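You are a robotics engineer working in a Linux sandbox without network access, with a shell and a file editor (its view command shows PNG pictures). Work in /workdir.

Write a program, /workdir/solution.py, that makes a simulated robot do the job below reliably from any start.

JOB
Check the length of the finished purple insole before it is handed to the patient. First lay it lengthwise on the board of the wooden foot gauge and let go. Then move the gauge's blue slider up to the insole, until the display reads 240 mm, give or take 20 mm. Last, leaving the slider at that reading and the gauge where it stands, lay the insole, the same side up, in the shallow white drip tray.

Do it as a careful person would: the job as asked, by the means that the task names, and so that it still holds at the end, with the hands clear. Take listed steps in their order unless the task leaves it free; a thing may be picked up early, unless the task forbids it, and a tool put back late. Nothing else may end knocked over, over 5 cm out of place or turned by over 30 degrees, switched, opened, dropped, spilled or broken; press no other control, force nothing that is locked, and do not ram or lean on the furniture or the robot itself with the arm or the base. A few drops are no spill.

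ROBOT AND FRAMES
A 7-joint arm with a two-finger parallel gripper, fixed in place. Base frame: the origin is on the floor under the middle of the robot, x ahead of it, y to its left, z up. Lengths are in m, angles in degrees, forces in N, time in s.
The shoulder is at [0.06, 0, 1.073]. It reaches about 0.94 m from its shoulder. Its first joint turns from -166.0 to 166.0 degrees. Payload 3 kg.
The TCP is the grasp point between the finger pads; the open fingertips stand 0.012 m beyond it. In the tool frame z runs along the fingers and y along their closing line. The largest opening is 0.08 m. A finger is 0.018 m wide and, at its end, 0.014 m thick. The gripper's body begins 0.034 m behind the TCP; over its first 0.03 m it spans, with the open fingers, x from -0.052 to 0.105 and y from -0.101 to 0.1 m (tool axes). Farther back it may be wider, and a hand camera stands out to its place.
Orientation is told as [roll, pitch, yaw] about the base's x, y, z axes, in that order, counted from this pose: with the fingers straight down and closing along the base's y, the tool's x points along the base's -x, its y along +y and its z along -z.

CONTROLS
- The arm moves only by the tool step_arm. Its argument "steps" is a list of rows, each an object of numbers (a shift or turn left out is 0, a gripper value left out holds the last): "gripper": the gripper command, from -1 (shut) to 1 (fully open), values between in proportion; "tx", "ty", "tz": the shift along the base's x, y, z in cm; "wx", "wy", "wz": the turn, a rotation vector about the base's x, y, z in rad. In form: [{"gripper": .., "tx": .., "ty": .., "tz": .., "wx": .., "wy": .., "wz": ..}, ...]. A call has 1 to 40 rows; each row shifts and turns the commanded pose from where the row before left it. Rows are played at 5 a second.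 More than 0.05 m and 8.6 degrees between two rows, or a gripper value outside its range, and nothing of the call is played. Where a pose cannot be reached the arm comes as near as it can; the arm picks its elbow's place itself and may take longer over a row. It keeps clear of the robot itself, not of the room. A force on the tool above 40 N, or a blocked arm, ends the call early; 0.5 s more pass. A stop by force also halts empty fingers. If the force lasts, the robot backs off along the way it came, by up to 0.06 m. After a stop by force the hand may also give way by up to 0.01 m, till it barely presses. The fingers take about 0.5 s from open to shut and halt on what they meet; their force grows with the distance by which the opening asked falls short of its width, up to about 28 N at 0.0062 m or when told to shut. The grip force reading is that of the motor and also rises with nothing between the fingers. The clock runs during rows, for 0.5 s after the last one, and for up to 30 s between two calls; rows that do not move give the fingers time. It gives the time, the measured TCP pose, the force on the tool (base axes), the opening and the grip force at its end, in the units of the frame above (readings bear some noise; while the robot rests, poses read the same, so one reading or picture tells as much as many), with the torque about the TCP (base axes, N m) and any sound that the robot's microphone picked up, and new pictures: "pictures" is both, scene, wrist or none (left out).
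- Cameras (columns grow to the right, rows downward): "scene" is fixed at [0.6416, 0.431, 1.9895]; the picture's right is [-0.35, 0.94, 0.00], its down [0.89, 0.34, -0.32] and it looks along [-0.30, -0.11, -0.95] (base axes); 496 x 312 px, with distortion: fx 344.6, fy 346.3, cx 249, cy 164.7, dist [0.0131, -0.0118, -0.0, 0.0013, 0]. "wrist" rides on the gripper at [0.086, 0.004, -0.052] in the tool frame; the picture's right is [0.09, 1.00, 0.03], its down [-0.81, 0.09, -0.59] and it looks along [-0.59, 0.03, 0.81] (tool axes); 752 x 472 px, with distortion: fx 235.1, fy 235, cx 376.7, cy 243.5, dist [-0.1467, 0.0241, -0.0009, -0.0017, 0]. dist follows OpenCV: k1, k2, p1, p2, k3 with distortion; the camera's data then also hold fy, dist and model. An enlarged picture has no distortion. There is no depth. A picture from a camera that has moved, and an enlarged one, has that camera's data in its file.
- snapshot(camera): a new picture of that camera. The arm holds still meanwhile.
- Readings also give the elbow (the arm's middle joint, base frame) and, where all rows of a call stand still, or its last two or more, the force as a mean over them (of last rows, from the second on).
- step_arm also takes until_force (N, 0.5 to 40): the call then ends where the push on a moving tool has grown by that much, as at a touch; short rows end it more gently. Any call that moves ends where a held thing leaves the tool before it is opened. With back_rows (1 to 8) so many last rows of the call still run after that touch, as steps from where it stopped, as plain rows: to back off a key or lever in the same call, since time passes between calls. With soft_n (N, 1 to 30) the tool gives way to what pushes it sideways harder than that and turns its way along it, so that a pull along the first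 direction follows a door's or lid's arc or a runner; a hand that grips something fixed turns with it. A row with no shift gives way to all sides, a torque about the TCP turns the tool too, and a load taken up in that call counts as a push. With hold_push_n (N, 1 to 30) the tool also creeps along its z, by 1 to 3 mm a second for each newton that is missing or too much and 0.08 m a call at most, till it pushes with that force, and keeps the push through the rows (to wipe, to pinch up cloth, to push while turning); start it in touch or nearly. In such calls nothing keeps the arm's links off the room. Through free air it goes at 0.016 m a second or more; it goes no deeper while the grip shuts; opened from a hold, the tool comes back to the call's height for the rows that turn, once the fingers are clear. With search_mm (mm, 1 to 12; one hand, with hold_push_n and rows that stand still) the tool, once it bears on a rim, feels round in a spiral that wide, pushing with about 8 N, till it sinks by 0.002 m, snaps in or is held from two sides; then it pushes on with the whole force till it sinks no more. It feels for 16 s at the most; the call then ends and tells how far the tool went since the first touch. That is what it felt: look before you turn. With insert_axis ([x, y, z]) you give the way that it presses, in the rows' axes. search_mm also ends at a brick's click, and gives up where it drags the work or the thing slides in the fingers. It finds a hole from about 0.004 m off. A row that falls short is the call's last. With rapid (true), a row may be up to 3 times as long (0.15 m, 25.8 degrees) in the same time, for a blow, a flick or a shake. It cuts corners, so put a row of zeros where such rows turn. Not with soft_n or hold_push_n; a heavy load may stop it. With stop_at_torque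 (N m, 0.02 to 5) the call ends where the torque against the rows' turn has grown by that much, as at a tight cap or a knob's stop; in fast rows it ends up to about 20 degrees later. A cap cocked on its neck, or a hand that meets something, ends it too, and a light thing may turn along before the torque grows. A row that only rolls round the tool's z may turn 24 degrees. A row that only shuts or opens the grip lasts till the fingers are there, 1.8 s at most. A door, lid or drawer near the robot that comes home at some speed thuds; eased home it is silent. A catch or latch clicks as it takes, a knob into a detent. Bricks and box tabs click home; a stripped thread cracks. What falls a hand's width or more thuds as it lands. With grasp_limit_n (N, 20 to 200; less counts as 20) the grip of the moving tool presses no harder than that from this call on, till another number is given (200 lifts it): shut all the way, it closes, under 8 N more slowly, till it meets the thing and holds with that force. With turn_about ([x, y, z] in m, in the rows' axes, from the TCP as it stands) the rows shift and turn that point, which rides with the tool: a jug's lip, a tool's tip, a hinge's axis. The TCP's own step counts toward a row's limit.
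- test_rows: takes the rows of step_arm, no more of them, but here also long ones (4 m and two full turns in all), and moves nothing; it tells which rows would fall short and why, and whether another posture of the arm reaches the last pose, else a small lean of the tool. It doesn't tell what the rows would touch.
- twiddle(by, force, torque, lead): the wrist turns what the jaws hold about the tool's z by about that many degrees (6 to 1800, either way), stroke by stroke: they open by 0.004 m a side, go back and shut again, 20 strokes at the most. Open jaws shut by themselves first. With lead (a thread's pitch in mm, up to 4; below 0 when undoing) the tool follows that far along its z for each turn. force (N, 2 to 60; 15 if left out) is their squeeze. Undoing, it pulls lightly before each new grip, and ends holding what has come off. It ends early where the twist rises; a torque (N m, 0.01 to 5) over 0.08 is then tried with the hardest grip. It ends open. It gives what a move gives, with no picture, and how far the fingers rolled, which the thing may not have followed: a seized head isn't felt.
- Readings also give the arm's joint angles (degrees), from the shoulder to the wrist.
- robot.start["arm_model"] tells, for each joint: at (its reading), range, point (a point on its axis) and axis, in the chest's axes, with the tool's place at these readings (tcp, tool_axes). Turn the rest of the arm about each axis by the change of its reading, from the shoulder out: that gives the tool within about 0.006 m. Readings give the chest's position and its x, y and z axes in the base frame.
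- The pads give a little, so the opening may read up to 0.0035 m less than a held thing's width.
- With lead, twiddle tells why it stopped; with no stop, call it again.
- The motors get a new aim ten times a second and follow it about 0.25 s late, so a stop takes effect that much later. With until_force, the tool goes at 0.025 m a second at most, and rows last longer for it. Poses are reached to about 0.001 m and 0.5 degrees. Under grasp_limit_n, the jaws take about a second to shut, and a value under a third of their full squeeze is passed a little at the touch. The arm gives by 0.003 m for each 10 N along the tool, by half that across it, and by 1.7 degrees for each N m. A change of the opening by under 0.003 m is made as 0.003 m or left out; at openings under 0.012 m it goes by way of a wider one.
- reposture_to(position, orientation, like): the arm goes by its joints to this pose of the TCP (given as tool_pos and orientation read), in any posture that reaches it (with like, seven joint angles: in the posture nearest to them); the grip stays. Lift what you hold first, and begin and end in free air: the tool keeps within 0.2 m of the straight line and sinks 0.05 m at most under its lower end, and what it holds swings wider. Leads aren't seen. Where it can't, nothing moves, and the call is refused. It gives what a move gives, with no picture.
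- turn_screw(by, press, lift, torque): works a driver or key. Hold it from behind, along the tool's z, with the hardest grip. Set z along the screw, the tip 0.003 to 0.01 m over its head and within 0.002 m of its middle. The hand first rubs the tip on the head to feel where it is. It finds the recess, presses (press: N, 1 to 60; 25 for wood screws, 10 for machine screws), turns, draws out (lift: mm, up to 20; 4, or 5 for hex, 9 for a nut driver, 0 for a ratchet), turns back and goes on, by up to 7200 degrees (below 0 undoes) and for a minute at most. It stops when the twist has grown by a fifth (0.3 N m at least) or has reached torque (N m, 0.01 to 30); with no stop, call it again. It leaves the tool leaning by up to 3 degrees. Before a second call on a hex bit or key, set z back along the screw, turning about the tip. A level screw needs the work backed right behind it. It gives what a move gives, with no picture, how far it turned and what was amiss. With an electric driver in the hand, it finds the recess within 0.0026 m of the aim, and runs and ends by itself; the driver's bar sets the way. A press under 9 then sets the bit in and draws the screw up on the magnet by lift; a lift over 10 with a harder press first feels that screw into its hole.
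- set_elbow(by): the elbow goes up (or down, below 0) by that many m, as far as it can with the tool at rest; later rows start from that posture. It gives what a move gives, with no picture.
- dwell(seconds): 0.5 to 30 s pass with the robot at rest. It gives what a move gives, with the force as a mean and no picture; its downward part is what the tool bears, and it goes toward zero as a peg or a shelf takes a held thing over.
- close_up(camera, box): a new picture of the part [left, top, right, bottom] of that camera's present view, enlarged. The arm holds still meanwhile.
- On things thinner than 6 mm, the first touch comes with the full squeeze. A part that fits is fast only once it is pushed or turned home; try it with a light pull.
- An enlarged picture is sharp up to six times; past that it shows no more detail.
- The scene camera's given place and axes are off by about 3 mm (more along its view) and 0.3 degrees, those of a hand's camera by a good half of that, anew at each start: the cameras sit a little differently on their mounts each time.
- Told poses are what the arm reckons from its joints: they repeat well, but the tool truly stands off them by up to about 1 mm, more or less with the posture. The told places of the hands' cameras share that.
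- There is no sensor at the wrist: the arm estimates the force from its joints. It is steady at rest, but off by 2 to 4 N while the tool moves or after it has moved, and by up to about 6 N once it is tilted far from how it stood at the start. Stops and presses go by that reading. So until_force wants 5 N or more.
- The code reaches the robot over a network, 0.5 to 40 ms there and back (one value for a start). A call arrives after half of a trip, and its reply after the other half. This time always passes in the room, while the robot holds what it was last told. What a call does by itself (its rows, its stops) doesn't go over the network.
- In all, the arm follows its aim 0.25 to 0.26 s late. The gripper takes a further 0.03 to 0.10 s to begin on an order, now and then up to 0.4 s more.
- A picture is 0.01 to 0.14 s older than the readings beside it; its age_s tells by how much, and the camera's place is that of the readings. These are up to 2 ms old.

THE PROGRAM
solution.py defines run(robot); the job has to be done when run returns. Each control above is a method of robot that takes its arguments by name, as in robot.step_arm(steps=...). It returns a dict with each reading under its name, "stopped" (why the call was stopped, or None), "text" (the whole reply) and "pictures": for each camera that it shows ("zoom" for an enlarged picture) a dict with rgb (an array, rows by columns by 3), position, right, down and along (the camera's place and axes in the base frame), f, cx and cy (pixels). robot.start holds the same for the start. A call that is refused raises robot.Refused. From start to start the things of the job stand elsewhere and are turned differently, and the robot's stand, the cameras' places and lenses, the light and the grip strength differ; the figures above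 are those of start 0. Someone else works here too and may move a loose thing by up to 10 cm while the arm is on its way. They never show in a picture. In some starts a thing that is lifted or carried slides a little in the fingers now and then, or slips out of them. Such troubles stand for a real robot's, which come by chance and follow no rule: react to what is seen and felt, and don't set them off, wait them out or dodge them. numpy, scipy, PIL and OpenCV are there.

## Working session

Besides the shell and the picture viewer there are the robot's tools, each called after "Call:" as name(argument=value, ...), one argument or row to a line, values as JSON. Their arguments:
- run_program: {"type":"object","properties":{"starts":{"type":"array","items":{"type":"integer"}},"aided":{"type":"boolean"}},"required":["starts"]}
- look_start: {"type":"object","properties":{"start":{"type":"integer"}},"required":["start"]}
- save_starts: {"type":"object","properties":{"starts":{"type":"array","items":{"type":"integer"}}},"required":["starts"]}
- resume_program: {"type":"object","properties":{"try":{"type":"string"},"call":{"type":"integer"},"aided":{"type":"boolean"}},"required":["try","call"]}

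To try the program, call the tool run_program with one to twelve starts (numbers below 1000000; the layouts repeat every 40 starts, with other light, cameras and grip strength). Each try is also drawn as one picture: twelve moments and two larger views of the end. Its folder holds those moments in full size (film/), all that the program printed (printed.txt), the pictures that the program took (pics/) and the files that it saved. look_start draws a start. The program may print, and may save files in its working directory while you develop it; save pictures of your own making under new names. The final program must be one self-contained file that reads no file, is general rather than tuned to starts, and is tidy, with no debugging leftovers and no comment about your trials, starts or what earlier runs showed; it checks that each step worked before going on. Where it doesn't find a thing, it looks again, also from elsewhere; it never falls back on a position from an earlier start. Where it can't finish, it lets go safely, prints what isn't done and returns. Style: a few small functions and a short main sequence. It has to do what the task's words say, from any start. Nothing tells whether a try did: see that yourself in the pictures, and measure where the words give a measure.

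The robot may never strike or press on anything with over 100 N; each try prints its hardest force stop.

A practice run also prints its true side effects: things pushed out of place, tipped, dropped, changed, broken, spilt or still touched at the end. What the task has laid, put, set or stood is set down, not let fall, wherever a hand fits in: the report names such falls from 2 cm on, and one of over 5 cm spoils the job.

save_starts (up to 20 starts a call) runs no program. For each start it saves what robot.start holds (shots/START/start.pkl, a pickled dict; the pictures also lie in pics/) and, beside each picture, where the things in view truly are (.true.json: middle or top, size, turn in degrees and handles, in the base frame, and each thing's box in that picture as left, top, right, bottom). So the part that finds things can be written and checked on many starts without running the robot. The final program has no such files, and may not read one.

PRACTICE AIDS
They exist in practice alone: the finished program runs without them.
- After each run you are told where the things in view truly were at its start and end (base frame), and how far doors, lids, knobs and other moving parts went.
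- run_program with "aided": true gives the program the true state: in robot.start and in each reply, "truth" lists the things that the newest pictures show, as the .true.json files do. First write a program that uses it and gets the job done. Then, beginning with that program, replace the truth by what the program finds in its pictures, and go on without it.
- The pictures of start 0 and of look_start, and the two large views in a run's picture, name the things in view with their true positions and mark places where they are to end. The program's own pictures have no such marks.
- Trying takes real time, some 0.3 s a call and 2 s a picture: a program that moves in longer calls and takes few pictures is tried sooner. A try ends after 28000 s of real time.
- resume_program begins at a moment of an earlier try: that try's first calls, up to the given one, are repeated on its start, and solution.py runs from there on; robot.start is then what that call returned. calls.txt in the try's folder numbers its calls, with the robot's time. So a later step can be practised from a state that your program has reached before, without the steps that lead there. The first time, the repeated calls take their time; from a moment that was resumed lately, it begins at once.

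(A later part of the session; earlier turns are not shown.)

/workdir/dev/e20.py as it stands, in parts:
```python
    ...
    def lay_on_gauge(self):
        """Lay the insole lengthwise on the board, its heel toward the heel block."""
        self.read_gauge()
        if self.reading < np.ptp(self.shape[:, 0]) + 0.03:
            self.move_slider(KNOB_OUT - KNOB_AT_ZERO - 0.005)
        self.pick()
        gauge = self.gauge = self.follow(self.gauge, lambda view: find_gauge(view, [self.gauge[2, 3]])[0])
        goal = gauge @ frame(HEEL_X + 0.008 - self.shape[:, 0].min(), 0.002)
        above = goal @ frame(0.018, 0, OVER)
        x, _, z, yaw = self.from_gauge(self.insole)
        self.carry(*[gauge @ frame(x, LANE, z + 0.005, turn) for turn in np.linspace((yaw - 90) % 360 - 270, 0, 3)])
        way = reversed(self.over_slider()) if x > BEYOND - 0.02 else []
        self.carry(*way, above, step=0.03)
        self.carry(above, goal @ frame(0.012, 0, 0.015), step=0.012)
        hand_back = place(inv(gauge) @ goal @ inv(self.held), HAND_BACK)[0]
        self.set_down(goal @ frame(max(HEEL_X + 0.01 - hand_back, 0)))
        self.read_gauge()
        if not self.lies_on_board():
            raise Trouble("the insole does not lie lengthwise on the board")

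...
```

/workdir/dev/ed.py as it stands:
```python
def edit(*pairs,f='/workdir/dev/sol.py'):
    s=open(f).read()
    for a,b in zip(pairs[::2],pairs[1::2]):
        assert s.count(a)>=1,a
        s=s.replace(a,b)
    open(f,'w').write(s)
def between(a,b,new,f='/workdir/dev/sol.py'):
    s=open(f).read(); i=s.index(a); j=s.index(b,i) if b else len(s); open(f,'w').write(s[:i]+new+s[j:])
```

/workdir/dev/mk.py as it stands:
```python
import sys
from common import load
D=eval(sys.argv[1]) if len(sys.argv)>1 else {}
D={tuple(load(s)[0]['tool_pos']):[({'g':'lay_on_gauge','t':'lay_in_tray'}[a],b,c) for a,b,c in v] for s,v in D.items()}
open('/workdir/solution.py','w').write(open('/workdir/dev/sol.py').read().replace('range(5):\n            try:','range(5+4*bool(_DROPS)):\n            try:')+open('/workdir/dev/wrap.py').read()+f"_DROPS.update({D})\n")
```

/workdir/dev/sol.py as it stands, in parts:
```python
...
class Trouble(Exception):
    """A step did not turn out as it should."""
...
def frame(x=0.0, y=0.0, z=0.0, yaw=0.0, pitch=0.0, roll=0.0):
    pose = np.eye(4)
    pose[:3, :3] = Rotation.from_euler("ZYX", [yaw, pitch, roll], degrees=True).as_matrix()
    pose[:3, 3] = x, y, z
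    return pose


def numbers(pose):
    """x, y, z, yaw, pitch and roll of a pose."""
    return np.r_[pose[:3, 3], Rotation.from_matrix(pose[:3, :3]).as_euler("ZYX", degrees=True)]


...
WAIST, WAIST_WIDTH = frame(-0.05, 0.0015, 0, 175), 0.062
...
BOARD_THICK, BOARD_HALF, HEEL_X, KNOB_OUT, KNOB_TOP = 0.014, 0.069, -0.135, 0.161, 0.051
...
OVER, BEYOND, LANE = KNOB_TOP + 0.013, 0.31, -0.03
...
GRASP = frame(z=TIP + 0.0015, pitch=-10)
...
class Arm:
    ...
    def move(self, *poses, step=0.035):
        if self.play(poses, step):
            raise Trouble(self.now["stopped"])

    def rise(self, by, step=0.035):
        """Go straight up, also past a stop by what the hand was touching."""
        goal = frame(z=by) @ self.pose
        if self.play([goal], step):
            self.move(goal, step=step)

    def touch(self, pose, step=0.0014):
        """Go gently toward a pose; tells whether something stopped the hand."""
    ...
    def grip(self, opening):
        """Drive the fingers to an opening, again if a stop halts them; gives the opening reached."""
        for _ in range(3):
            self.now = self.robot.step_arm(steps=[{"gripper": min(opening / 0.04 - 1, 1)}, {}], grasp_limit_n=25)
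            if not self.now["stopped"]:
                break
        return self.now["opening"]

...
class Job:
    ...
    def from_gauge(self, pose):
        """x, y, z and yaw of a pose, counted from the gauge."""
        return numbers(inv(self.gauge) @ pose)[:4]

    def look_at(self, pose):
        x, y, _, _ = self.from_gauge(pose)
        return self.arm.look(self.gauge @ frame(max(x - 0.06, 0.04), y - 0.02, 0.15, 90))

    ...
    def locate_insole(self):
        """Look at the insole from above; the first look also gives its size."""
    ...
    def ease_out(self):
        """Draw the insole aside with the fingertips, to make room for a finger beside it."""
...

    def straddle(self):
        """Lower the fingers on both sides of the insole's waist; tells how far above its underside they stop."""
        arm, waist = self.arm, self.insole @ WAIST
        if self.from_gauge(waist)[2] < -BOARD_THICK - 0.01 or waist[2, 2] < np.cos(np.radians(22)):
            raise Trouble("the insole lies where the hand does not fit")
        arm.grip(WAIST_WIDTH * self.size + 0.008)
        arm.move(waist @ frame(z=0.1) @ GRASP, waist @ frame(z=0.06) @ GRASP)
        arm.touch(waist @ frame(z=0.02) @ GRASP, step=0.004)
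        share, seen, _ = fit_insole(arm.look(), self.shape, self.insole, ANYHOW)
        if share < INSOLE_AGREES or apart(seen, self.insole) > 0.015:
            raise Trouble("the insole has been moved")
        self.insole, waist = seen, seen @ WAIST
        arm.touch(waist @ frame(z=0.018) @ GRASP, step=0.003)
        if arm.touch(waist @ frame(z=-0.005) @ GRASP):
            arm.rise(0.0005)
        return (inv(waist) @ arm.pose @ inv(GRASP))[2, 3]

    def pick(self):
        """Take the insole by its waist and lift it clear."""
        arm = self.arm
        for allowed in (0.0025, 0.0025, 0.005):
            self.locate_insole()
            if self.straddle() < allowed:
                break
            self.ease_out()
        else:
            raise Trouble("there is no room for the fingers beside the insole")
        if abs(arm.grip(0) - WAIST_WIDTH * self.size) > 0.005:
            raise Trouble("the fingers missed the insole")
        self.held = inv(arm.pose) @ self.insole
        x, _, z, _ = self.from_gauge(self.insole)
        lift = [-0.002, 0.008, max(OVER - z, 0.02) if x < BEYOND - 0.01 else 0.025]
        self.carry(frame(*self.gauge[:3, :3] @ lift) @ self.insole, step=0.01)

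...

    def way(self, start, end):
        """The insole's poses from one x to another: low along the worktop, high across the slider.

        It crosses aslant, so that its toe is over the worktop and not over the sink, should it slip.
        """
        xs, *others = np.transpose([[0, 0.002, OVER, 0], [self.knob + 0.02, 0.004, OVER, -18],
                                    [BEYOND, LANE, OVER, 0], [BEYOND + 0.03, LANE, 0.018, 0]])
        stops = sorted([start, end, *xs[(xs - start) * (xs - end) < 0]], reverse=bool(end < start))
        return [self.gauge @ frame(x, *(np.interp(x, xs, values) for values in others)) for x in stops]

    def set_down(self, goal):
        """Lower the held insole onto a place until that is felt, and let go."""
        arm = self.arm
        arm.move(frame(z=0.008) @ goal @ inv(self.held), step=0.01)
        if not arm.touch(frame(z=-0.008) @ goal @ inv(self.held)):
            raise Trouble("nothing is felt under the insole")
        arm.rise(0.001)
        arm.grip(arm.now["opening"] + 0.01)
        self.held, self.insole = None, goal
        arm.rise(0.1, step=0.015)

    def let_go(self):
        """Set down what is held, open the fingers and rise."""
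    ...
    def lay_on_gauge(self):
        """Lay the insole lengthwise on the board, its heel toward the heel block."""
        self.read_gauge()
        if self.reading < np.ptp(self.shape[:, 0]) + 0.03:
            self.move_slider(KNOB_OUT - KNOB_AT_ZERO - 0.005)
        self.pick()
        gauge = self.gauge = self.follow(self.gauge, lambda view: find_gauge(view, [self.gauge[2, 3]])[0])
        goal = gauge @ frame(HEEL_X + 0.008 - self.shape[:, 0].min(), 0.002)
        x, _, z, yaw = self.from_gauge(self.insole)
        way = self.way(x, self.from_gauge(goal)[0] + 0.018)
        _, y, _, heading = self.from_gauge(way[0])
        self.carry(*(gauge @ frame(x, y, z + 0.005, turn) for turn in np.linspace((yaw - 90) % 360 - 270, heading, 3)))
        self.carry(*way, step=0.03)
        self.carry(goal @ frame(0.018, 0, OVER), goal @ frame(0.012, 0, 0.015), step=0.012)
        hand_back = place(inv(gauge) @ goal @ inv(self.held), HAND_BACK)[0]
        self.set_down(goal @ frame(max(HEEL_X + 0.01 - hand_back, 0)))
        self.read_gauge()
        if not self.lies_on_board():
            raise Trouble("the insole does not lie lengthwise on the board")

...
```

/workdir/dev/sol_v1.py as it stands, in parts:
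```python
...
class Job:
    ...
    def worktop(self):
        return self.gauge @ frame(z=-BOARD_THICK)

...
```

View /workdir/runs/013_start36/film.png

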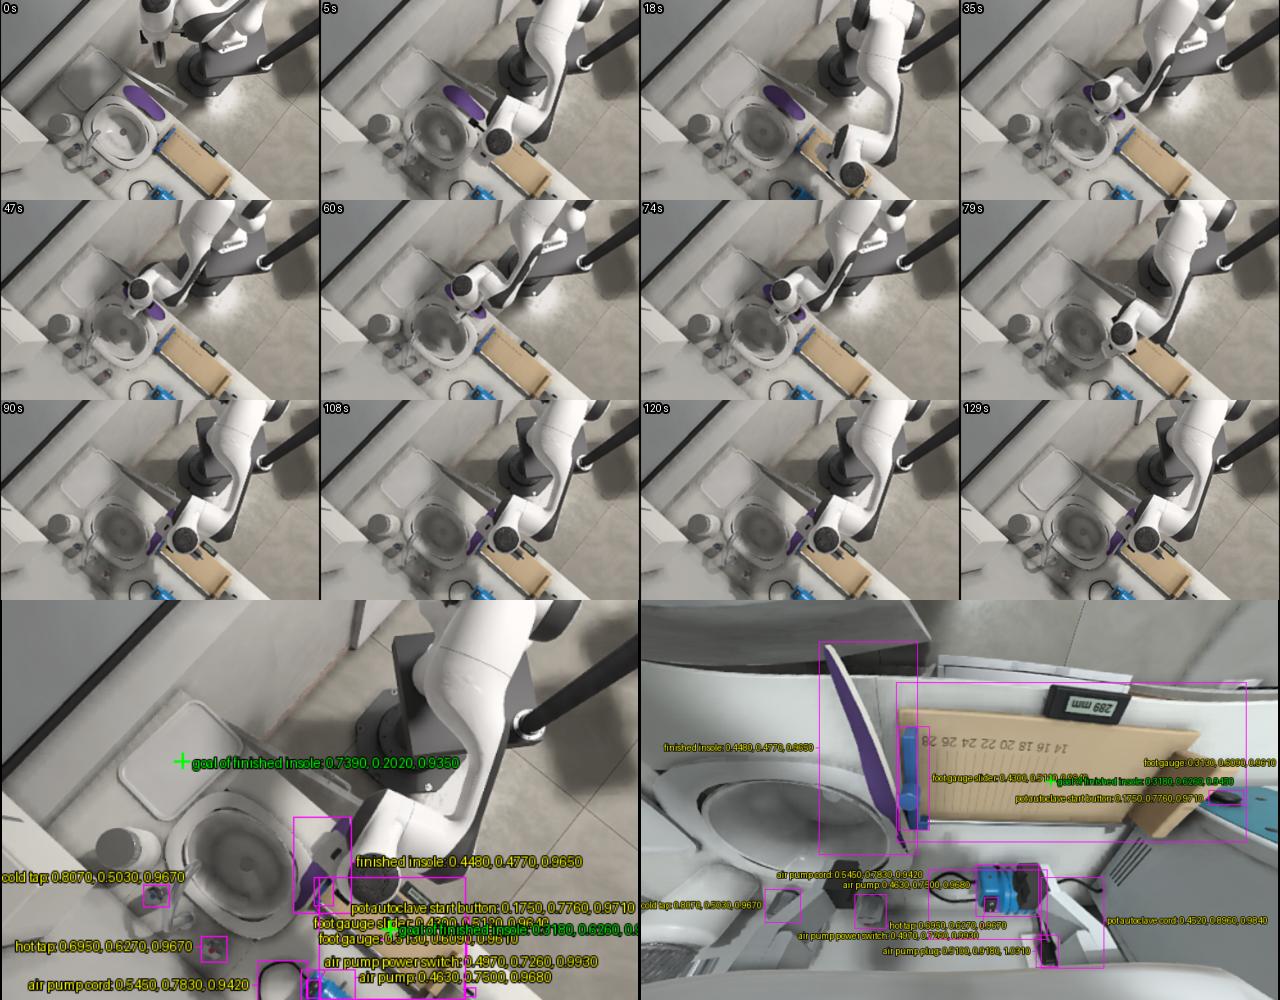

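```bash
cd /workdir/dev && cat > e22.py <<'EOF'
from ed import *
between("    def way(self, start, end):","    def set_down(self, goal):",'''    def way(self, start, end):
        """The insole's poses from one x to another: low along the worktop, high across the slider."""
        xs, ys, zs = np.transpose([[0, 0.002, OVER], [self.knob + 0.025, 0.005, OVER],
                                   [BEYOND, LANE, OVER], [BEYOND + 0.03, LANE, 0.018]])
        stops = sorted([start, end, *xs[(xs - start) * (xs - end) < 0]], key=lambda x: abs(x - start))
        return [self.gauge @ frame(x, np.interp(x, xs, ys), np.interp(x, xs, zs)) for x in stops]

''')
edit('''        _, y, _, heading = self.from_gauge(way[0])
''','''        y = self.from_gauge(way[0])[1]
''',"- 270, heading, 3)","- 270, 0, 3)",
'''        if self.from_gauge(waist)[2] < -BOARD_THICK - 0.01 or waist[2, 2] < np.cos(np.radians(22)):
            raise Trouble("the insole lies where the hand does not fit")
        arm.grip(WAIST_WIDTH * self.size + 0.008)
        arm.move(waist @ frame(z=0.1) @ GRASP, waist @ frame(z=0.06) @ GRASP)
        arm.touch(waist @ frame(z=0.02) @ GRASP, step=0.004)
''','''        near, slope = waist @ frame(z=0.02) @ GRASP, norm(waist[:2, 2])
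        if slope > 0.6:
            raise Trouble("the insole lies too steeply for the hand")
        arm.grip(WAIST_WIDTH * self.size + 0.008)
        arm.move(*(frame(z=height + 0.15 * slope) @ near for height in (0.08, 0.04)))
        arm.touch(near, step=0.004)
''','''    def straddle(self):
''','''    def fish_out(self):
        """Lift the insole out of the sink with an upright hand and lay it on the worktop."""
        arm = self.arm
        x, y, z, yaw, _, roll = numbers(self.insole @ WAIST @ frame(0.015, 0, 0.004))
        grasp = frame(x, y, z, yaw, 0, np.clip(roll, -10, 10))
        if self.from_gauge(grasp)[2] < -0.05:
            raise Trouble("the insole lies too deep for the hand")
        arm.grip(0.08)
        arm.move(self.gauge @ frame(BEYOND - 0.05, LANE, 0.12, self.from_gauge(grasp)[3]))
        if arm.touch(frame(z=0.1) @ grasp, step=0.005):
            raise Trouble("something is in the hand's way to the insole")
        arm.touch(grasp, step=0.004)
        arm.grip(0)
        self.held = inv(arm.pose) @ self.insole
        arm.rise(0.13, step=0.008)
        arm.move(self.gauge @ frame(BEYOND + 0.02, 0.01 - BOARD_HALF, 0.09) @ WAIST @ GRASP, step=0.015)
        self.let_go()

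    def straddle(self):
''','''        for allowed in (0.0025, 0.0025, 0.005):
            self.locate_insole()
            if self.straddle() < allowed:
                break
            self.ease_out()
''','''        for allowed in (0.0025, 0.0025, 0.0025, 0.005):
            self.locate_insole()
            if self.from_gauge(self.insole)[2] < -BOARD_THICK - 0.012:
                self.fish_out()
            elif self.straddle() > allowed:
                self.ease_out()
            else:
                break
''')
EOF
python e22.py && python -c "import sol" && python mk.py "{11:[('g',0,182)],15:[('g',0,178)],38:[('g',0,170)],39:[('g',0,190)],36:[('g',0,198)]}"; ./lg 011_start11 | sed 's/ tray .*//' | sed -n '/#44 /,/#66 /p' | grep -E "fit_insole|TRUE|#" | cut -c1-110
```

```text
 #44 t=74.4 [131.7 6. 76.7 174.9 -9.4 -0.1] op 0.0691 F [-0.3, 1.2, 1.2] TEST DROP 
 #45 t=76.9 [131.7 6. 76.7 174.9 -9.4 -0.2] op 0.0 F [-0.2, 1.2, 1.2] 
 #46 t=78.1 [131.8 6. 76.7 174.9 -9.4 -0.2] op 0.04 F [-0.3, 1.1, 1.3] 
 #47 t=79.4 [131.6 5.5 129.7 174.9 -9.4 -0.2] op 0.04 F [-0.3, 0.4, 0.2] 
 #48 t=82.5 [122.4 -14.4 148.6 90. -0.1 -0.3] op 0.04 F [0.4, 0.8, -0.6] 
 #49 t=83.3 [122.2 -14.7 148.6 90.2 -0.1 -0.3] op 0.04 F [0.3, 1.0, -0.5] 
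 TRUE ins [306.1 97.9 -51.7 31. ] tilt 32
 == fit_insole 0.87 [213. 86.2 -5.7 107.8 29.8 7.7] 1.0
 == fit_insole 0.78 [272.5 45.2 2.8 -40. -23.2 -29.1] 1.0
 == fit_insole 0.74 [ 279.1 153.8 -103.7 159.2 0. 0. ] 1.0
 #50 t=84.6 [122.2 -14.7 148.6 90.2 -0.1 -0.3] op 0.0701 F [0.3, 1.1, -0.5] 
 #51 t=91.3 [223.6 82.6 82.4 -77. -40.1 -5.1] op 0.0701 F [1.2, 1.5, -0.7] 
 #52 t=93.9 [224.8 62.2 48.4 -76.7 -40.3 -5.5] op 0.0701 F [1.5, 1.4, -0.1] touch 
 #53 t=94.6 [224.8 62.2 48.6 -76.7 -40.3 -5.5] op 0.0701 F [1.5, 1.4, -0.2] 
 TRUE ins [306.1 97.9 -51.7 31. ] tilt 32
 == fit_insole 0.93 [302.8 96.3 -49.8 31. 30.6 -8.6] 1.0
 #54 t=95.8 [224.8 62.3 48.6 -76.7 -40.3 -5.5] op 0.08 F [1.5, 1.4, -0.1] 
 #55 t=97.6 [224.9 61.8 128.6 -76.7 -40.2 -5.5] op 0.08 F [1.8, 1.7, -0.9] 
 #56 t=103.9 [153.4 67.7 149.3 89.7 0.1 -0.2] op 0.08 F [0.3, 0.2, -0.4] 
 #57 t=104.6 [153.1 68.1 149. 89.9 0.1 -0.2] op 0.08 F [0.1, -0.3, 0.5] 
 TRUE ins [306.1 97.9 -51.7 31. ] tilt 32
 == fit_insole 0.64 [241.4 91.4 -30.9 105.3 53.8 -33.4] 1.0
 == fit_insole 0.6 [273.4 109.8 -74.5 -5.9 17. 48.1] 1.0
 #58 t=105.8 [153.1 68.1 149.1 89.9 0.1 -0.2] op 0.08 F [0.2, -0.4, 0.4] 
 #59 t=106.5 [153.1 68.1 149.1 89.9 0.1 -0.2] op 0.08 F [0.2, -0.4, 0.4] 
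 #60 snapshot
 TRUE ins [306.1 97.9 -51.7 31. ] tilt 32
 == fit_insole 0.67 [ 322.5 101.5 -14.7 -158.1 0. 0. ] 1.0
 == fit_insole 0.85 [293.9 88.4 -14.7 24.6 0. 0. ] 1.0
 == fit_insole 0.85 [293.8 88.4 -14.7 24.5 0. 0. ] 1.0
 #61 t=107.7 [234.1 68.8 149.3 89.9 -0.3 0.3] op 0.08 F [0.1, 1.0, 0.7] 
 #62 t=108.5 [234.2 68.3 149.3 89.9 -0.2 0.2] op 0.08 F [-0.2, 1.2, 1.1] 
 TRUE ins [306.1 97.9 -51.7 31. ] tilt 32
 == fit_insole 0.71 [ 323.5 78.3 -1.7 -162.8 -15.8 31.4] 1.0
 == fit_insole 0.98 [302.9 94.1 -51.4 30.6 30.8 -9.7] 1.0
 == fit_insole 0.61 [272.8 107.8 -96.3 9.7 0. 0. ] 1.0
 #63 t=110.1 [234.2 68.3 149.3 89.8 -0.2 0.2] op 0.0691 F [-0.1, 1.1, 1.0] 
 #64 t=113.0 [273.3 97. 104.1 155.2 -23.1 7.9] op 0.0691 F [-0.2, 1.7, 0.5] stopped in row 12
 #65 t=114.5 [273.2 97.1 104. 155.2 -23. 7.9] op 0.079 F [0.1, 1.8, 1.5] 
 #66 t=115.5 [273.1 96.9 128.8 155. -23.1 8.4] op 0.079 F [0.5, 2.5, 0.4] 
```

Call:
run_program(
  starts=[11,15,38,39,36],
  aided=true,
)

```text
start 11: the program ran to its end; ended at 241 s after 166 calls; force stops 2, the hardest at 44 N; side effects: made insole tipped; made insole was dropped, not set down; finished insole was let fall 10 cm into its place; picture: runs/014_start11/film.png
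truly, at the start (base frame, m): finished insole middle [0.372, 0.323, 0.942], turned -51.0 degrees; foot gauge board top [0.144, 0.598, 0.948], turned -42.0 degrees; foot gauge slider middle [0.268, 0.495, 0.966], slid to 0.0 (shut 0.0, open 0.13); drip mat top [0.633, 0.226, 0.938], turned 48.0 degrees; foot gauge middle [0.141, 0.58, 0.964], turned -42.0 degrees
truly, at the end (base frame, m): finished insole middle [0.465, 0.469, 0.891], turned -43.0 degrees; foot gauge board top [0.144, 0.598, 0.948], turned -42.0 degrees; foot gauge slider middle [0.268, 0.496, 0.966], slid to 0.0004 (shut 0.0, open 0.13); drip mat top [0.633, 0.226, 0.938], turned 48.0 degrees; drip tray middle [0.633, 0.226, 0.938], turned 48.0 degrees; cotton jar lid middle [0.693, 0.427, 1.064], turned -42.0 degrees; cotton jar middle [0.693, 0.427, 1.005], turned -42.0 degrees; cold tap middle [0.643, 0.525, 0.97], turned to 0.0 degrees (shut 0.0, open 120.0); towel dispenser cover middle [0.738, 0.424, 1.406], turned to -0.0 degrees (shut 0.0, open 92.0)
truly, parts that move: foot gauge slider slides from 0 (shut) to 130 (open) mm: 0 at the start, 0 to 0.4 on the way, 0.4 at the end; air pump power switch turns from -10 (shut) to 10 (open) degrees: -10 at the start, -10 to -10 on the way, -10 at the end; hot tap turns from 0 (shut) to 120 (open) degrees: 0 at the start, 0 to 0 on the way, 0 at the end; pot autoclave latch turns from 0 (shut) to 90 (open) degrees: 0 at the start, 0 to 0 on the way, 0 at the end; pot autoclave start button slides from 0 (shut) to 3 (open) mm: -0 at the start, -0 to -0 on the way, -0 at the end; cold tap turns from 0 (shut) to 120 (open) degrees: 0 at the start, 0 to 0 on the way, 0 at the end; pot autoclave lid turns from 0 (shut) to 95 (open) degrees: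 -0 at the start, -0 to -0 on the way, -0 at the end; drawer unit top drawer slides from 0 (shut) to 280 (open) mm: 0 at the start, 0 to 0 on the way, 0 at the end
Trouble: TEST DROP
Trouble: the insole is not seen
Trouble: the insole is not seen
Trouble: the insole is not seen
Trouble: the insole is not seen
Trouble: the insole is not seen
Trouble: the insole is not seen
Trouble: the insole is not seen
Not done: laying the insole on the gauge, moving the slider up to the insole, laying the insole in the tray, leaving the slider at its reading

start 15: the program ran to its end; ended at 443 s after 227 calls; force stops 0; side effects: none; picture: runs/014_start15/film.png
truly, at the start (base frame, m): finished insole middle [0.492, 0.103, 0.936], turned -45.0 degrees; foot gauge board top [0.277, 0.426, 0.941], turned -48.0 degrees; foot gauge slider middle [0.389, 0.311, 0.96], slid to 0.0 (shut 0.0, open 0.13); drip mat top [0.721, 0.003, 0.931], turned 42.0 degrees; drip tray middle [0.721, 0.003, 0.931], turned 42.0 degrees
truly, at the end (base frame, m): finished insole middle [0.555, 0.266, 0.891], turned -43.0 degrees; foot gauge board top [0.277, 0.426, 0.941], turned -48.0 degrees; foot gauge slider middle [0.389, 0.311, 0.96], slid to 0.0004 (shut 0.0, open 0.13); drip mat top [0.721, 0.003, 0.931], turned 42.0 degrees; foot gauge middle [0.272, 0.409, 0.957], turned -48.0 degrees; air pump power switch middle [0.457, 0.525, 0.989], turned to -10.0 degrees (shut -10.0, open 10.0); hot tap middle [0.654, 0.424, 0.964], turned to 0.0 degrees (shut 0.0, open 120.0); air pump middle [0.424, 0.549, 0.964], turned -48.0 degrees; cold tap middle [0.765, 0.299, 0.964], turned to 0.0 degrees (shut 0.0, open 120.0); drip tray middle [0.721, 0.003, 0.931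], turned 42.0 degrees; cotton jar lid middle [0.803, 0.196, 1.058], turned -48.0 degrees; cotton jar middle [0.803, 0.196, 0.999], turned -48.0 degrees; air pump cord middle [0.505, 0.581, 0.938]
truly, parts that move: foot gauge slider slides from 0 (shut) to 130 (open) mm: 0 at the start, 0 to 0.4 on the way, 0.4 at the end; air pump power switch turns from -10 (shut) to 10 (open) degrees: -10 at the start, -10 to -10 on the way, -10 at the end; hot tap turns from 0 (shut) to 120 (open) degrees: 0 at the start, 0 to 0 on the way, 0 at the end; pot autoclave latch turns from 0 (shut) to 90 (open) degrees: 0 at the start, 0 to 0 on the way, 0 at the end; pot autoclave start button slides from 0 (shut) to 3 (open) mm: -0 at the start, -0 to -0 on the way, -0 at the end; cold tap turns from 0 (shut) to 120 (open) degrees: 0 at the start, 0 to 0 on the way, 0 at the end; pot autoclave lid turns from 0 (shut) to 95 (open) degrees: -0 at the start, -0 to -0 on the way, -0 at the end; drawer unit top drawer slides from 0 (shut) to 280 (open) mm: 0 at the start, 0 to 0 on the way, 0 at the end
Trouble: the insole slipped out
Trouble: TEST DROP
Trouble: the insole lies too steeply for the hand
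Trouble: the insole has been moved
Trouble: the insole lies too deep for the hand
Trouble: the insole lies too deep for the hand
Trouble: there is no room for the fingers beside the insole
Trouble: the insole lies too deep for the hand
Not done: laying the insole on the gauge, moving the slider up to the insole, laying the insole in the tray, leaving the slider at its reading

start 38: the program ran to its end; ended at 537 s after 254 calls; force stops 0; side effects: made insole was dropped, not set down; finished insole was let fall 10 cm into its place; picture: runs/014_start38/film.png
truly, at the start (base frame, m): finished insole middle [0.474, 0.313, 0.943], turned -44.0 degrees; foot gauge board top [0.268, 0.589, 0.949], turned -44.0 degrees; foot gauge slider middle [0.389, 0.483, 0.967], slid to 0.0 (shut 0.0, open 0.13); drip mat top [0.746, 0.182, 0.939], turned 48.0 degrees; drip tray middle [0.746, 0.182, 0.939], turned 48.0 degrees; cotton jar lid middle [0.811, 0.4, 1.065], turned -44.0 degrees
truly, at the end (base frame, m): finished insole middle [0.552, 0.435, 0.901], turned -28.0 degrees; foot gauge board top [0.268, 0.589, 0.949], turned -44.0 degrees; foot gauge slider middle [0.389, 0.483, 0.967], slid to 0.0002 (shut 0.0, open 0.13); drip mat top [0.746, 0.182, 0.939], turned 48.0 degrees; foot gauge middle [0.265, 0.571, 0.965], turned -44.0 degrees; air pump power switch middle [0.44, 0.701, 0.997], turned to -10.0 degrees (shut -10.0, open 10.0); hot tap middle [0.644, 0.615, 0.971], turned to 0.0 degrees (shut 0.0, open 120.0); air pump middle [0.405, 0.722, 0.971], turned -44.0 degrees; cold tap middle [0.765, 0.5, 0.971], turned to 0.0 degrees (shut 0.0, open 120.0); cotton jar lid middle [0.811, 0.4, 1.065], turned -44.0 degrees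; drip tray middle [0.746, 0.182, 0.939], turned 48.0 degrees; cotton jar middle [0.811, 0.4, 1.006], turned -44.0 degrees; air pump cord middle [0.484, 0.761, 0.945]
truly, parts that move: foot gauge slider slides from 0 (shut) to 130 (open) mm: 0 at the start, 0 to 0.2 on the way, 0.2 at the end; air pump power switch turns from -10 (shut) to 10 (open) degrees: -10 at the start, -10 to -10 on the way, -10 at the end; hot tap turns from 0 (shut) to 120 (open) degrees: 0 at the start, 0 to 0 on the way, 0 at the end; pot autoclave latch turns from 0 (shut) to 90 (open) degrees: 0 at the start, 0 to 0 on the way, 0 at the end; pot autoclave start button slides from 0 (shut) to 3 (open) mm: -0 at the start, -0 to -0 on the way, -0 at the end; cold tap turns from 0 (shut) to 120 (open) degrees: 0 at the start, 0 to 0 on the way, 0 at the end; pot autoclave lid turns from 0 (shut) to 95 (open) degrees: -0 at the start, -0 to -0 on the way, -0 at the end; drawer unit top drawer slides from 0 (shut) to 280 (open) mm: 0 at the start, 0 to 0 on the way, 0 at the end
Trouble: TEST DROP
Trouble: the insole has been moved
Trouble: the insole has been moved
Trouble: the insole lies too deep for the hand
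Trouble: there is no room for the fingers beside the insole
Trouble: the insole lies too deep for the hand
Trouble: the insole lies too deep for the hand
Trouble: the insole lies too steeply for the hand
Not done: laying the insole on the gauge, moving the slider up to the insole, laying the insole in the tray, leaving the slider at its reading

start 39: the program ran to its end; ended at 382 s after 214 calls; force stops 1, the hardest at 40 N; side effects: none; picture: runs/014_start39/film.png
truly, at the start (base frame, m): finished insole middle [0.434, 0.206, 0.939], turned -42.0 degrees; foot gauge board top [0.22, 0.476, 0.945], turned -42.0 degrees; foot gauge slider middle [0.343, 0.373, 0.963], slid to 0.0 (shut 0.0, open 0.13); drip mat top [0.679, 0.111, 0.935], turned 38.0 degrees; foot gauge middle [0.217, 0.458, 0.961], turned -42.0 degrees; pot autoclave latch middle [0.21, 0.669, 1.273], turned to 0.0 degrees (shut 0.0, open 90.0); air pump power switch middle [0.388, 0.593, 0.993], turned to -10.0 degrees (shut -10.0, open 10.0); pot autoclave start button middle [0.063, 0.611, 0.971], slid to -0.0 (shut 0.0, open 0.003); air pump middle [0.352, 0.613, 0.967], turned -42.0 degrees
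truly, at the end (base frame, m): finished insole middle [0.678, 0.116, 0.943], turned -119.0 degrees; foot gauge board top [0.22, 0.475, 0.945], turned -42.0 degrees; foot gauge slider middle [0.306, 0.407, 0.963], slid to 0.0514 (shut 0.0, open 0.13); drip mat top [0.679, 0.111, 0.935], turned 38.0 degrees; foot gauge middle [0.217, 0.458, 0.961], turned -42.0 degrees; air pump power switch middle [0.388, 0.593, 0.993], turned to -10.0 degrees (shut -10.0, open 10.0); air pump middle [0.352, 0.613, 0.967], turned -42.0 degrees; pot autoclave start button middle [0.063, 0.611, 0.971], slid to -0.0 (shut 0.0, open 0.003); pot autoclave latch middle [0.21, 0.669, 1.273], turned to 0.0 degrees (shut 0.0, open 90.0); air pump cord middle [0.43, 0.654, 0.941]; pot autoclave cord middle [0.327, 0.758, 0.983]; pot autoclave plug middle [0.382, 0.785, 1.131], turned -42.0 degrees; air pump plug middle [0.382, 0.785, 1.031], turned -42.0 degrees; pot autoclave middle [0.085, 0.767, 1.084], turned -38.0 degrees; hot tap middle [0.595, 0.513, 0.967], turned to 0.0 degrees (shut 0.0, open 120.0); pot autoclave lid middle [0.073, 0.776, 1.248], turned to -0.0 degrees (shut 0.0, open 95.0)
truly, parts that move: foot gauge slider slides from 0 (shut) to 130 (open) mm: 0 at the start, 0 to 51.5 on the way, 51.4 at the end; pot autoclave latch turns from 0 (shut) to 90 (open) degrees: 0 at the start, 0 to 0 on the way, 0 at the end; air pump power switch turns from -10 (shut) to 10 (open) degrees: -10 at the start, -10 to -10 on the way, -10 at the end; pot autoclave start button slides from 0 (shut) to 3 (open) mm: -0 at the start, -0 to -0 on the way, -0 at the end; hot tap turns from 0 (shut) to 120 (open) degrees: 0 at the start, 0 to 0 on the way, 0 at the end; cold tap turns from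 0 (shut) to 120 (open) degrees: 0 at the start, 0 to 0 on the way, 0 at the end; pot autoclave lid turns from 0 (shut) to 95 (open) degrees: -0 at the start, -0 to -0 on the way, -0 at the end; drawer unit top drawer slides from 0 (shut) to 280 (open) mm: 0 at the start, 0 to 0 on the way, 0 at the end
Trouble: TEST DROP
Trouble: the insole lies too steeply for the hand
Trouble: there is no room for the fingers beside the insole
Done: the gauge reads 239 mm and the insole lies in the tray.

start 36: the program ran to its end; ended at 371 s after 183 calls; force stops 0; side effects: made insole was dropped, not set down; finished insole was let fall 9 cm into its place; picture: runs/014_start36/film.png
truly, at the start (base frame, m): finished insole middle [0.504, 0.336, 0.94], turned -48.0 degrees; foot gauge board top [0.318, 0.626, 0.945], turned -48.0 degrees; foot gauge slider middle [0.431, 0.512, 0.964], slid to 0.0 (shut 0.0, open 0.13); drip mat top [0.739, 0.202, 0.935], turned 39.0 degrees; drip tray middle [0.739, 0.202, 0.935], turned 39.0 degrees
truly, at the end (base frame, m): finished insole middle [0.597, 0.446, 0.899], turned -47.0 degrees; foot gauge board top [0.318, 0.626, 0.945], turned -48.0 degrees; foot gauge slider middle [0.431, 0.512, 0.964], slid to 0.0003 (shut 0.0, open 0.13); drip mat top [0.739, 0.202, 0.935], turned 39.0 degrees; foot gauge middle [0.313, 0.609, 0.961], turned -48.0 degrees; air pump power switch middle [0.497, 0.726, 0.993], turned to -10.0 degrees (shut -10.0, open 10.0); hot tap middle [0.695, 0.627, 0.967], turned to 0.0 degrees (shut 0.0, open 120.0); drip tray middle [0.739, 0.202, 0.935], turned 39.0 degrees; air pump middle [0.463, 0.75, 0.968], turned -48.0 degrees; cotton jar lid middle [0.846,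 0.4, 1.062], turned -48.0 degrees; cold tap middle [0.807, 0.503, 0.967], turned to 0.0 degrees (shut 0.0, open 120.0); cotton jar middle [0.846, 0.4, 1.003], turned -48.0 degrees; air pump cord middle [0.545, 0.783, 0.942]
truly, parts that move: foot gauge slider slides from 0 (shut) to 130 (open) mm: 0 at the start, 0 to 0.3 on the way, 0.3 at the end; air pump power switch turns from -10 (shut) to 10 (open) degrees: -10 at the start, -10 to -10 on the way, -10 at the end; hot tap turns from 0 (shut) to 120 (open) degrees: 0 at the start, 0 to 0 on the way, 0 at the end; pot autoclave start button slides from 0 (shut) to 3 (open) mm: -0 at the start, -0 to -0 on the way, -0 at the end; cold tap turns from 0 (shut) to 120 (open) degrees: 0 at the start, 0 to 0 on the way, 0 at the end; drawer unit top drawer slides from 0 (shut) to 280 (open) mm: 0 at the start, 0 to 0 on the way, 0 at the end
Trouble: TEST DROP
Trouble: the insole lies too deep for the hand
Trouble: the insole lies too deep for the hand
Trouble: the insole lies too deep for the hand
Trouble: the insole lies too deep for the hand
Trouble: the insole lies too deep for the hand
Trouble: the insole lies too deep for the hand
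Trouble: the insole lies too deep for the hand
Not done: laying the insole on the gauge, moving the slider up to the insole, laying the insole in the tray, leaving the slider at its reading
```

```bash
cd /workdir/dev && ./dr 014; for s in 11 38; do echo "=== $s"; ./lg 014_start$s | sed 's/ tray .*//; s/ gauge .*//' | sed -n '/PRINT Trouble: TEST/,$p' | grep -E "fit_insole 0.[789]|TRUE ins|stopped|>> (fish|str|ease)|PRINT" | uniq | head -48 | cut -c1-120; done
```

```text
--014_start11
 #47 t=77.1 [131.6 6.2 77.1 174.7 -9.6 0.2] TRUE ins [326.9 103.2 -56.7 13. ] tilt 40
--014_start15
 #43 t=70.1 [333.2 -56.8 25.5 179.7 -10.5 0.8] TRUE ins [379.9 -54.7 -13.7 4.3] tilt 0
 #82 t=134.8 [126.4 6.1 78.5 175.3 -9.8 0.2] TRUE ins [301.8 110.1 -58.7 3.3] tilt 31
--014_start36
 #47 t=79.5 [147.5 0.9 77.6 174.9 -9.6 1.4] TRUE ins [318.6 87.6 -54.7 0.8] tilt 30
--014_start38
 #47 t=79.7 [119.4 7.1 76.5 174.7 -9.5 0.2] TRUE ins [303.2 107.8 -59.7 5. ] tilt 31
--014_start39
 #47 t=76.3 [138.8 4.2 76.2 175.6 -9.6 0.9] TRUE ins [309.8 92.6 -56.7 21.5] tilt 34
 #66 t=111.7 [ 254.9 70.9 2.8 -163.9 -0.5 9.6] TRUE ins [305.9 99.8 -57.7 14.5] tilt 33
 #93 t=175.4 [ 255.2 71.1 1. -166.8 -0.1 9.9] TRUE ins [305.2 100.6 -57.7 8.5] tilt 32
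 #107 t=208.8 [ 248. 110.2 -14.6 -178.2 0.3 10.1] TRUE ins [314.6 -40. -8.7 2.5] tilt 10
=== 11
PRINT Trouble: TEST DROP
 TRUE ins [326.9 103.2 -56.7 13. ] tilt 40
PRINT Trouble: the insole is not seen
 TRUE ins [326.9 103.2 -56.7 13. ] tilt 40
 == fit_insole 0.78 [ 321.3 90.9 -14.9 -163.1 0. 0. ] 1.0
 TRUE ins [326.9 103.2 -56.7 13. ] tilt 40
 == fit_insole 0.8 [303.4 119.6 -95.4 157. 27.8 22.1] 1.0
 == fit_insole 0.99 [325.1 96.1 -51.4 13.6 23.4 -36. ] 1.0
>> fish_out
 #65 t=110.4 [ 265.3 86.7 -2.7 -170.5 0.1 10.3] op 0.08 F [-0.4, 0.0, 1.3] touch stopped in row 22
 #66 t=111.4 [ 265.3 86.6 -2.7 -170.6 0.1 10.3] op 0.08 F [-0.3, 0.3, 1.4] touch stopped in row 2
 TRUE ins [323.3 114.7 -65.7 -2. ] tilt 34
 == fit_insole 0.82 [297.2 83.1 -29. 125.6 21.2 23.7] 1.0
 == fit_insole 0.99 [324.8 107.9 -63.4 -3.4 16. -30.7] 1.0
>> fish_out
 #78 t=143.8 [262.8 114.1 -22.4 172.3 -0.1 9.8] op 0.08 F [-0.5, 1.3, 1.4] touch stopped in row 21
 #79 t=144.9 [262.9 114.6 -22.5 172.4 -0.1 9.5] op 0.08 F [0.0, 1.3, 2.1] touch stopped in row 3
 #80 t=147.9 [262.1 105.1 -17.6 172.9 0.2 12.1] op 0.0217 F [-2.9, -3.0, 1.2] stopped in row 1
 #82 t=154.5 [263.9 105.4 -11.5 172.8 0.2 11.3] op 0.0084 F [0.0, 1.6, 0.0] stopped in row 2
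 TRUE ins [324.9 118.9 -65.7 -1. ] tilt 62
PRINT Trouble: the insole is not seen
 TRUE ins [324.9 118.9 -65.7 -1. ] tilt 62
PRINT Trouble: the insole is not seen
 TRUE ins [324.9 118.9 -65.7 -1. ] tilt 62
PRINT Trouble: the insole is not seen
 TRUE ins [324.9 118.9 -65.7 -1. ] tilt 62
PRINT Trouble: the insole is not seen
 TRUE ins [324.9 118.9 -65.7 -1. ] tilt 62
PRINT Trouble: the insole is not seen
 TRUE ins [324.9 118.9 -65.7 -1. ] tilt 62
PRINT Trouble: the insole is not seen
PRINT Not done: laying the insole on the gauge, moving the slider up to the insole, laying the insole in the tray, leavi
=== 38
PRINT Trouble: TEST DROP
 TRUE ins [303.2 107.8 -59.7 5. ] tilt 31
 == fit_insole 0.82 [244.7 12.1 27.1 95.6 18.5 18.3] 1.0
 == fit_insole 0.88 [225.6 12.3 45.1 -52. -7.8 -35.8] 1.0
>> straddle
 TRUE ins [303.2 107.8 -59.7 5. ] tilt 31
PRINT Trouble: the insole has been moved
 TRUE ins [303.2 107.8 -59.7 5. ] tilt 31
 == fit_insole 0.8 [ 311.5 177.5 -123.8 125.6 10.7 0.4] 1.0
 == fit_insole 0.86 [258.1 62.6 3.1 -51.6 -15.8 -28.5] 1.0
 == fit_insole 0.76 [ 329.7 202.7 -157.3 -39.6 0. 0. ] 1.0
>> straddle
 TRUE ins [303.2 107.8 -59.7 5. ] tilt 31
 == fit_insole 0.93 [299. 106.8 -57.5 5.7 31.1 -6. ] 1.0
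PRINT Trouble: the insole has been moved
 TRUE ins [303.2 107.8 -59.7 5. ] tilt 31
 == fit_insole 0.81 [279. 23.7 45.7 122.5 21.6 21.5] 1.0
 == fit_insole 0.99 [298.8 106.3 -57.1 5.3 30.9 -6.9] 1.0
 == fit_insole 0.75 [ 310.5 168.9 -139.6 -26.5 0. 0. ] 1.0
>> fish_out
 #78 t=145.6 [244.6 105.8 -1.1 179.4 0. 9.7] op 0.079 F [0.1, -0.9, -0.5] touch stopped in row 22
 #79 t=146.7 [244.4 105.8 -1.4 179.7 -0.3 10. ] op 0.079 F [-0.4, 2.0, -0.5] touch stopped in row 3
 TRUE ins [309.2 90. -56.7 13. ] tilt 35
 == fit_insole 0.83 [271.7 74.1 -23.7 119.9 22.6 19.9] 1.0
 == fit_insole 0.94 [306.8 92.5 -60.2 15.1 32.5 -15.7] 1.0
>> fish_out
 #91 t=176.8 [ 255.6 82.9 -0.2 -170.4 0. 9.8] op 0.08 F [0.2, -0.4, -0.4] touch stopped in row 22
 #92 t=177.8 [ 255.6 82.7 -0.1 -170.4 0. 9.8] op 0.08 F [0.3, 0.0, 2.1] touch stopped in row 2
 TRUE ins [310.6 87.2 -56.7 15. ] tilt 35
 == fit_insole 0.83 [273.5 81.1 -32.9 120.7 22.8 19.7] 1.0
 == fit_insole 0.94 [307.6 89.1 -58.8 17.1 32.9 -16.1] 1.0
>> fish_out
 #104 t=207.5 [ 256.7 77. -0.2 -168.6 -0.1 10. ] op 0.08 F [0.5, 0.9, 0.1] touch stopped in row 23
 #105 t=208.5 [ 256.7 77. -0.2 -168.6 -0.1 10. ] op 0.08 F [0.6, 1.8, -0.9] touch stopped in row 2
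 TRUE ins [303.9 109.9 -59.7 -0. ] tilt 31
 == fit_insole 0.81 [256. 59.7 10.9 125.3 14.1 16.1] 1.0
 == fit_insole 0.95 [287.9 155.9 -89.1 -23.3 13.6 -11.3] 1.0
>> fish_out
PRINT Trouble: the insole lies too deep for the hand
 TRUE ins [303.9 109.9 -59.7 -0. ] tilt 31
 == fit_insole 0.98 [298.6 108.8 -55.2 -0. 31.3 -7. ] 1.0
>> fish_out
 #123 t=246.8 [243.9 111.6 -1.9 174.1 0.3 9.9] op 0.08 F [-0.5, 0.9, -0.4] touch stopped in row 23
 #124 t=247.9 [244. 111.6 -2.1 174.1 -0.2 10.1] op 0.08 F [0.3, 0.0, -0.3] touch stopped in row 3
 TRUE ins [307.9 92.9 -56.7 10. ] tilt 34
 == fit_insole 0.82 [266.9 74.9 -20.2 123.8 19.5 18.8] 1.0
 == fit_insole 0.92 [305.6 91.1 -56.8 11.3 32.1 -14.9] 1.0
>> fish_out
```

View /workdir/runs/014_start36/film.png

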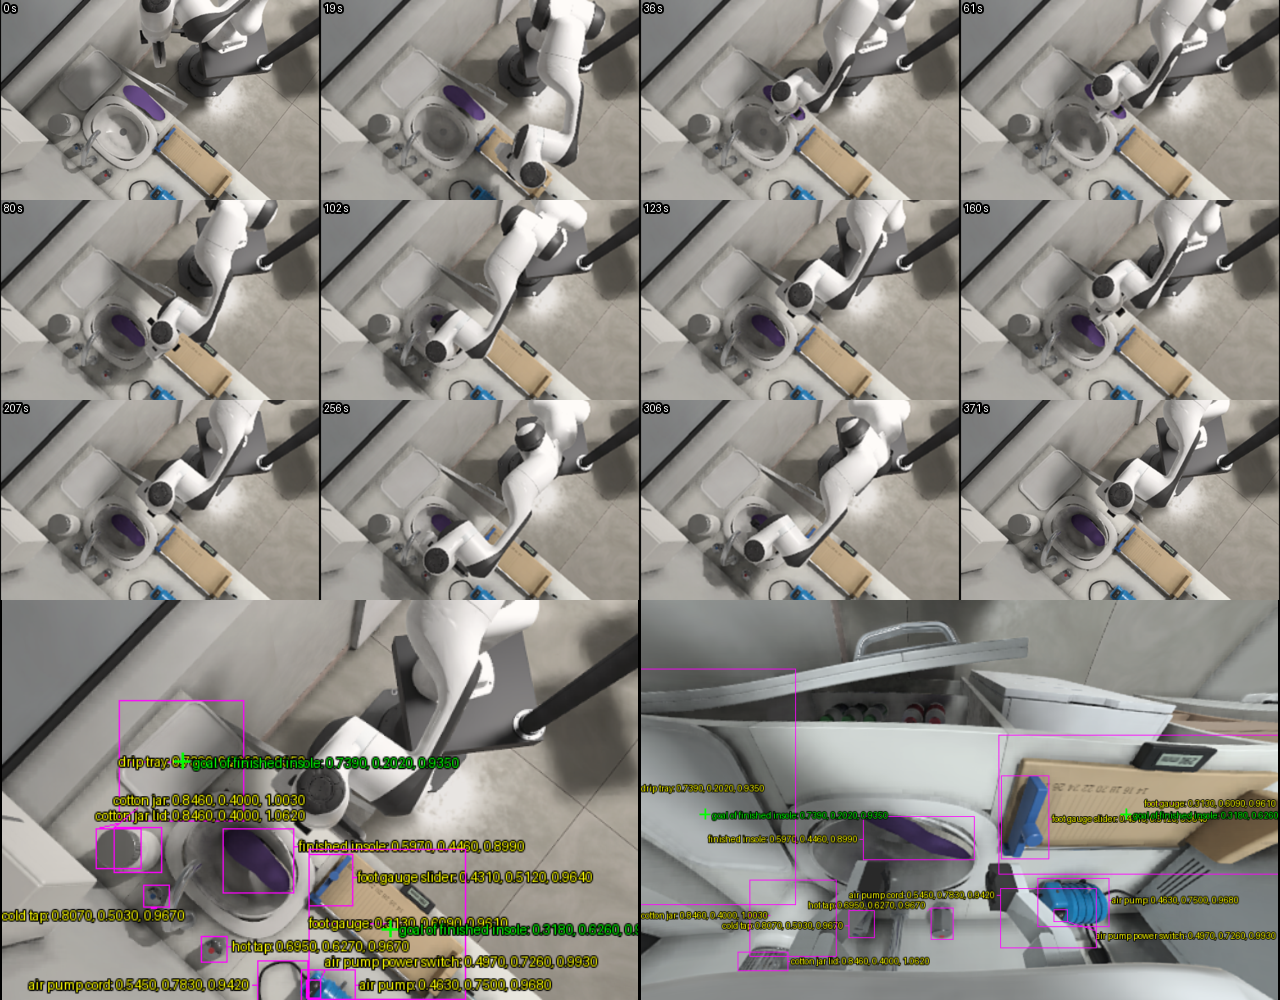

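```bash
cd /workdir/dev && cat > e23.py <<'EOF'
from ed import *
between("    def fish_out(self):","    def straddle(self):","")
edit('''                self.fish_out()
            elif self.straddle() > allowed:
                self.ease_out()
            else:
                break
''','''                raise Trouble("the insole lies below the worktop, where the hand does not fit")
            if self.insole[2, 2] > np.cos(np.radians(35)) and self.straddle() < allowed:
                break
            self.ease_out()
''','''        if slope > 0.6:
            raise Trouble("the insole lies too steeply for the hand")
''','',"max(x - 0.06, 0.04), y - 0.02,","max(x - 0.06, 0.04), min(y - 0.02, 0.05),","[self.knob + 0.025, 0.005, OVER]","[self.knob + 0.025, -0.005, OVER]")
EOF
python e23.py && python -c "import sol" && python mk.py "{11:[('g',0,200),('g',0,182),('g',0,165)],16:[('g',0,178),('g',0,155),('t',0,112)],38:[('g',0,170),('g',0,190),('t',0,125)],39:[('g',0,190),('g',0,174),('t',0,140)],36:[('g',0,160),('g',0,215),('t',0,102)],37:[('g',0,148),('g',0,186),('t',0,118)]}"
```

```text
(no output)
```

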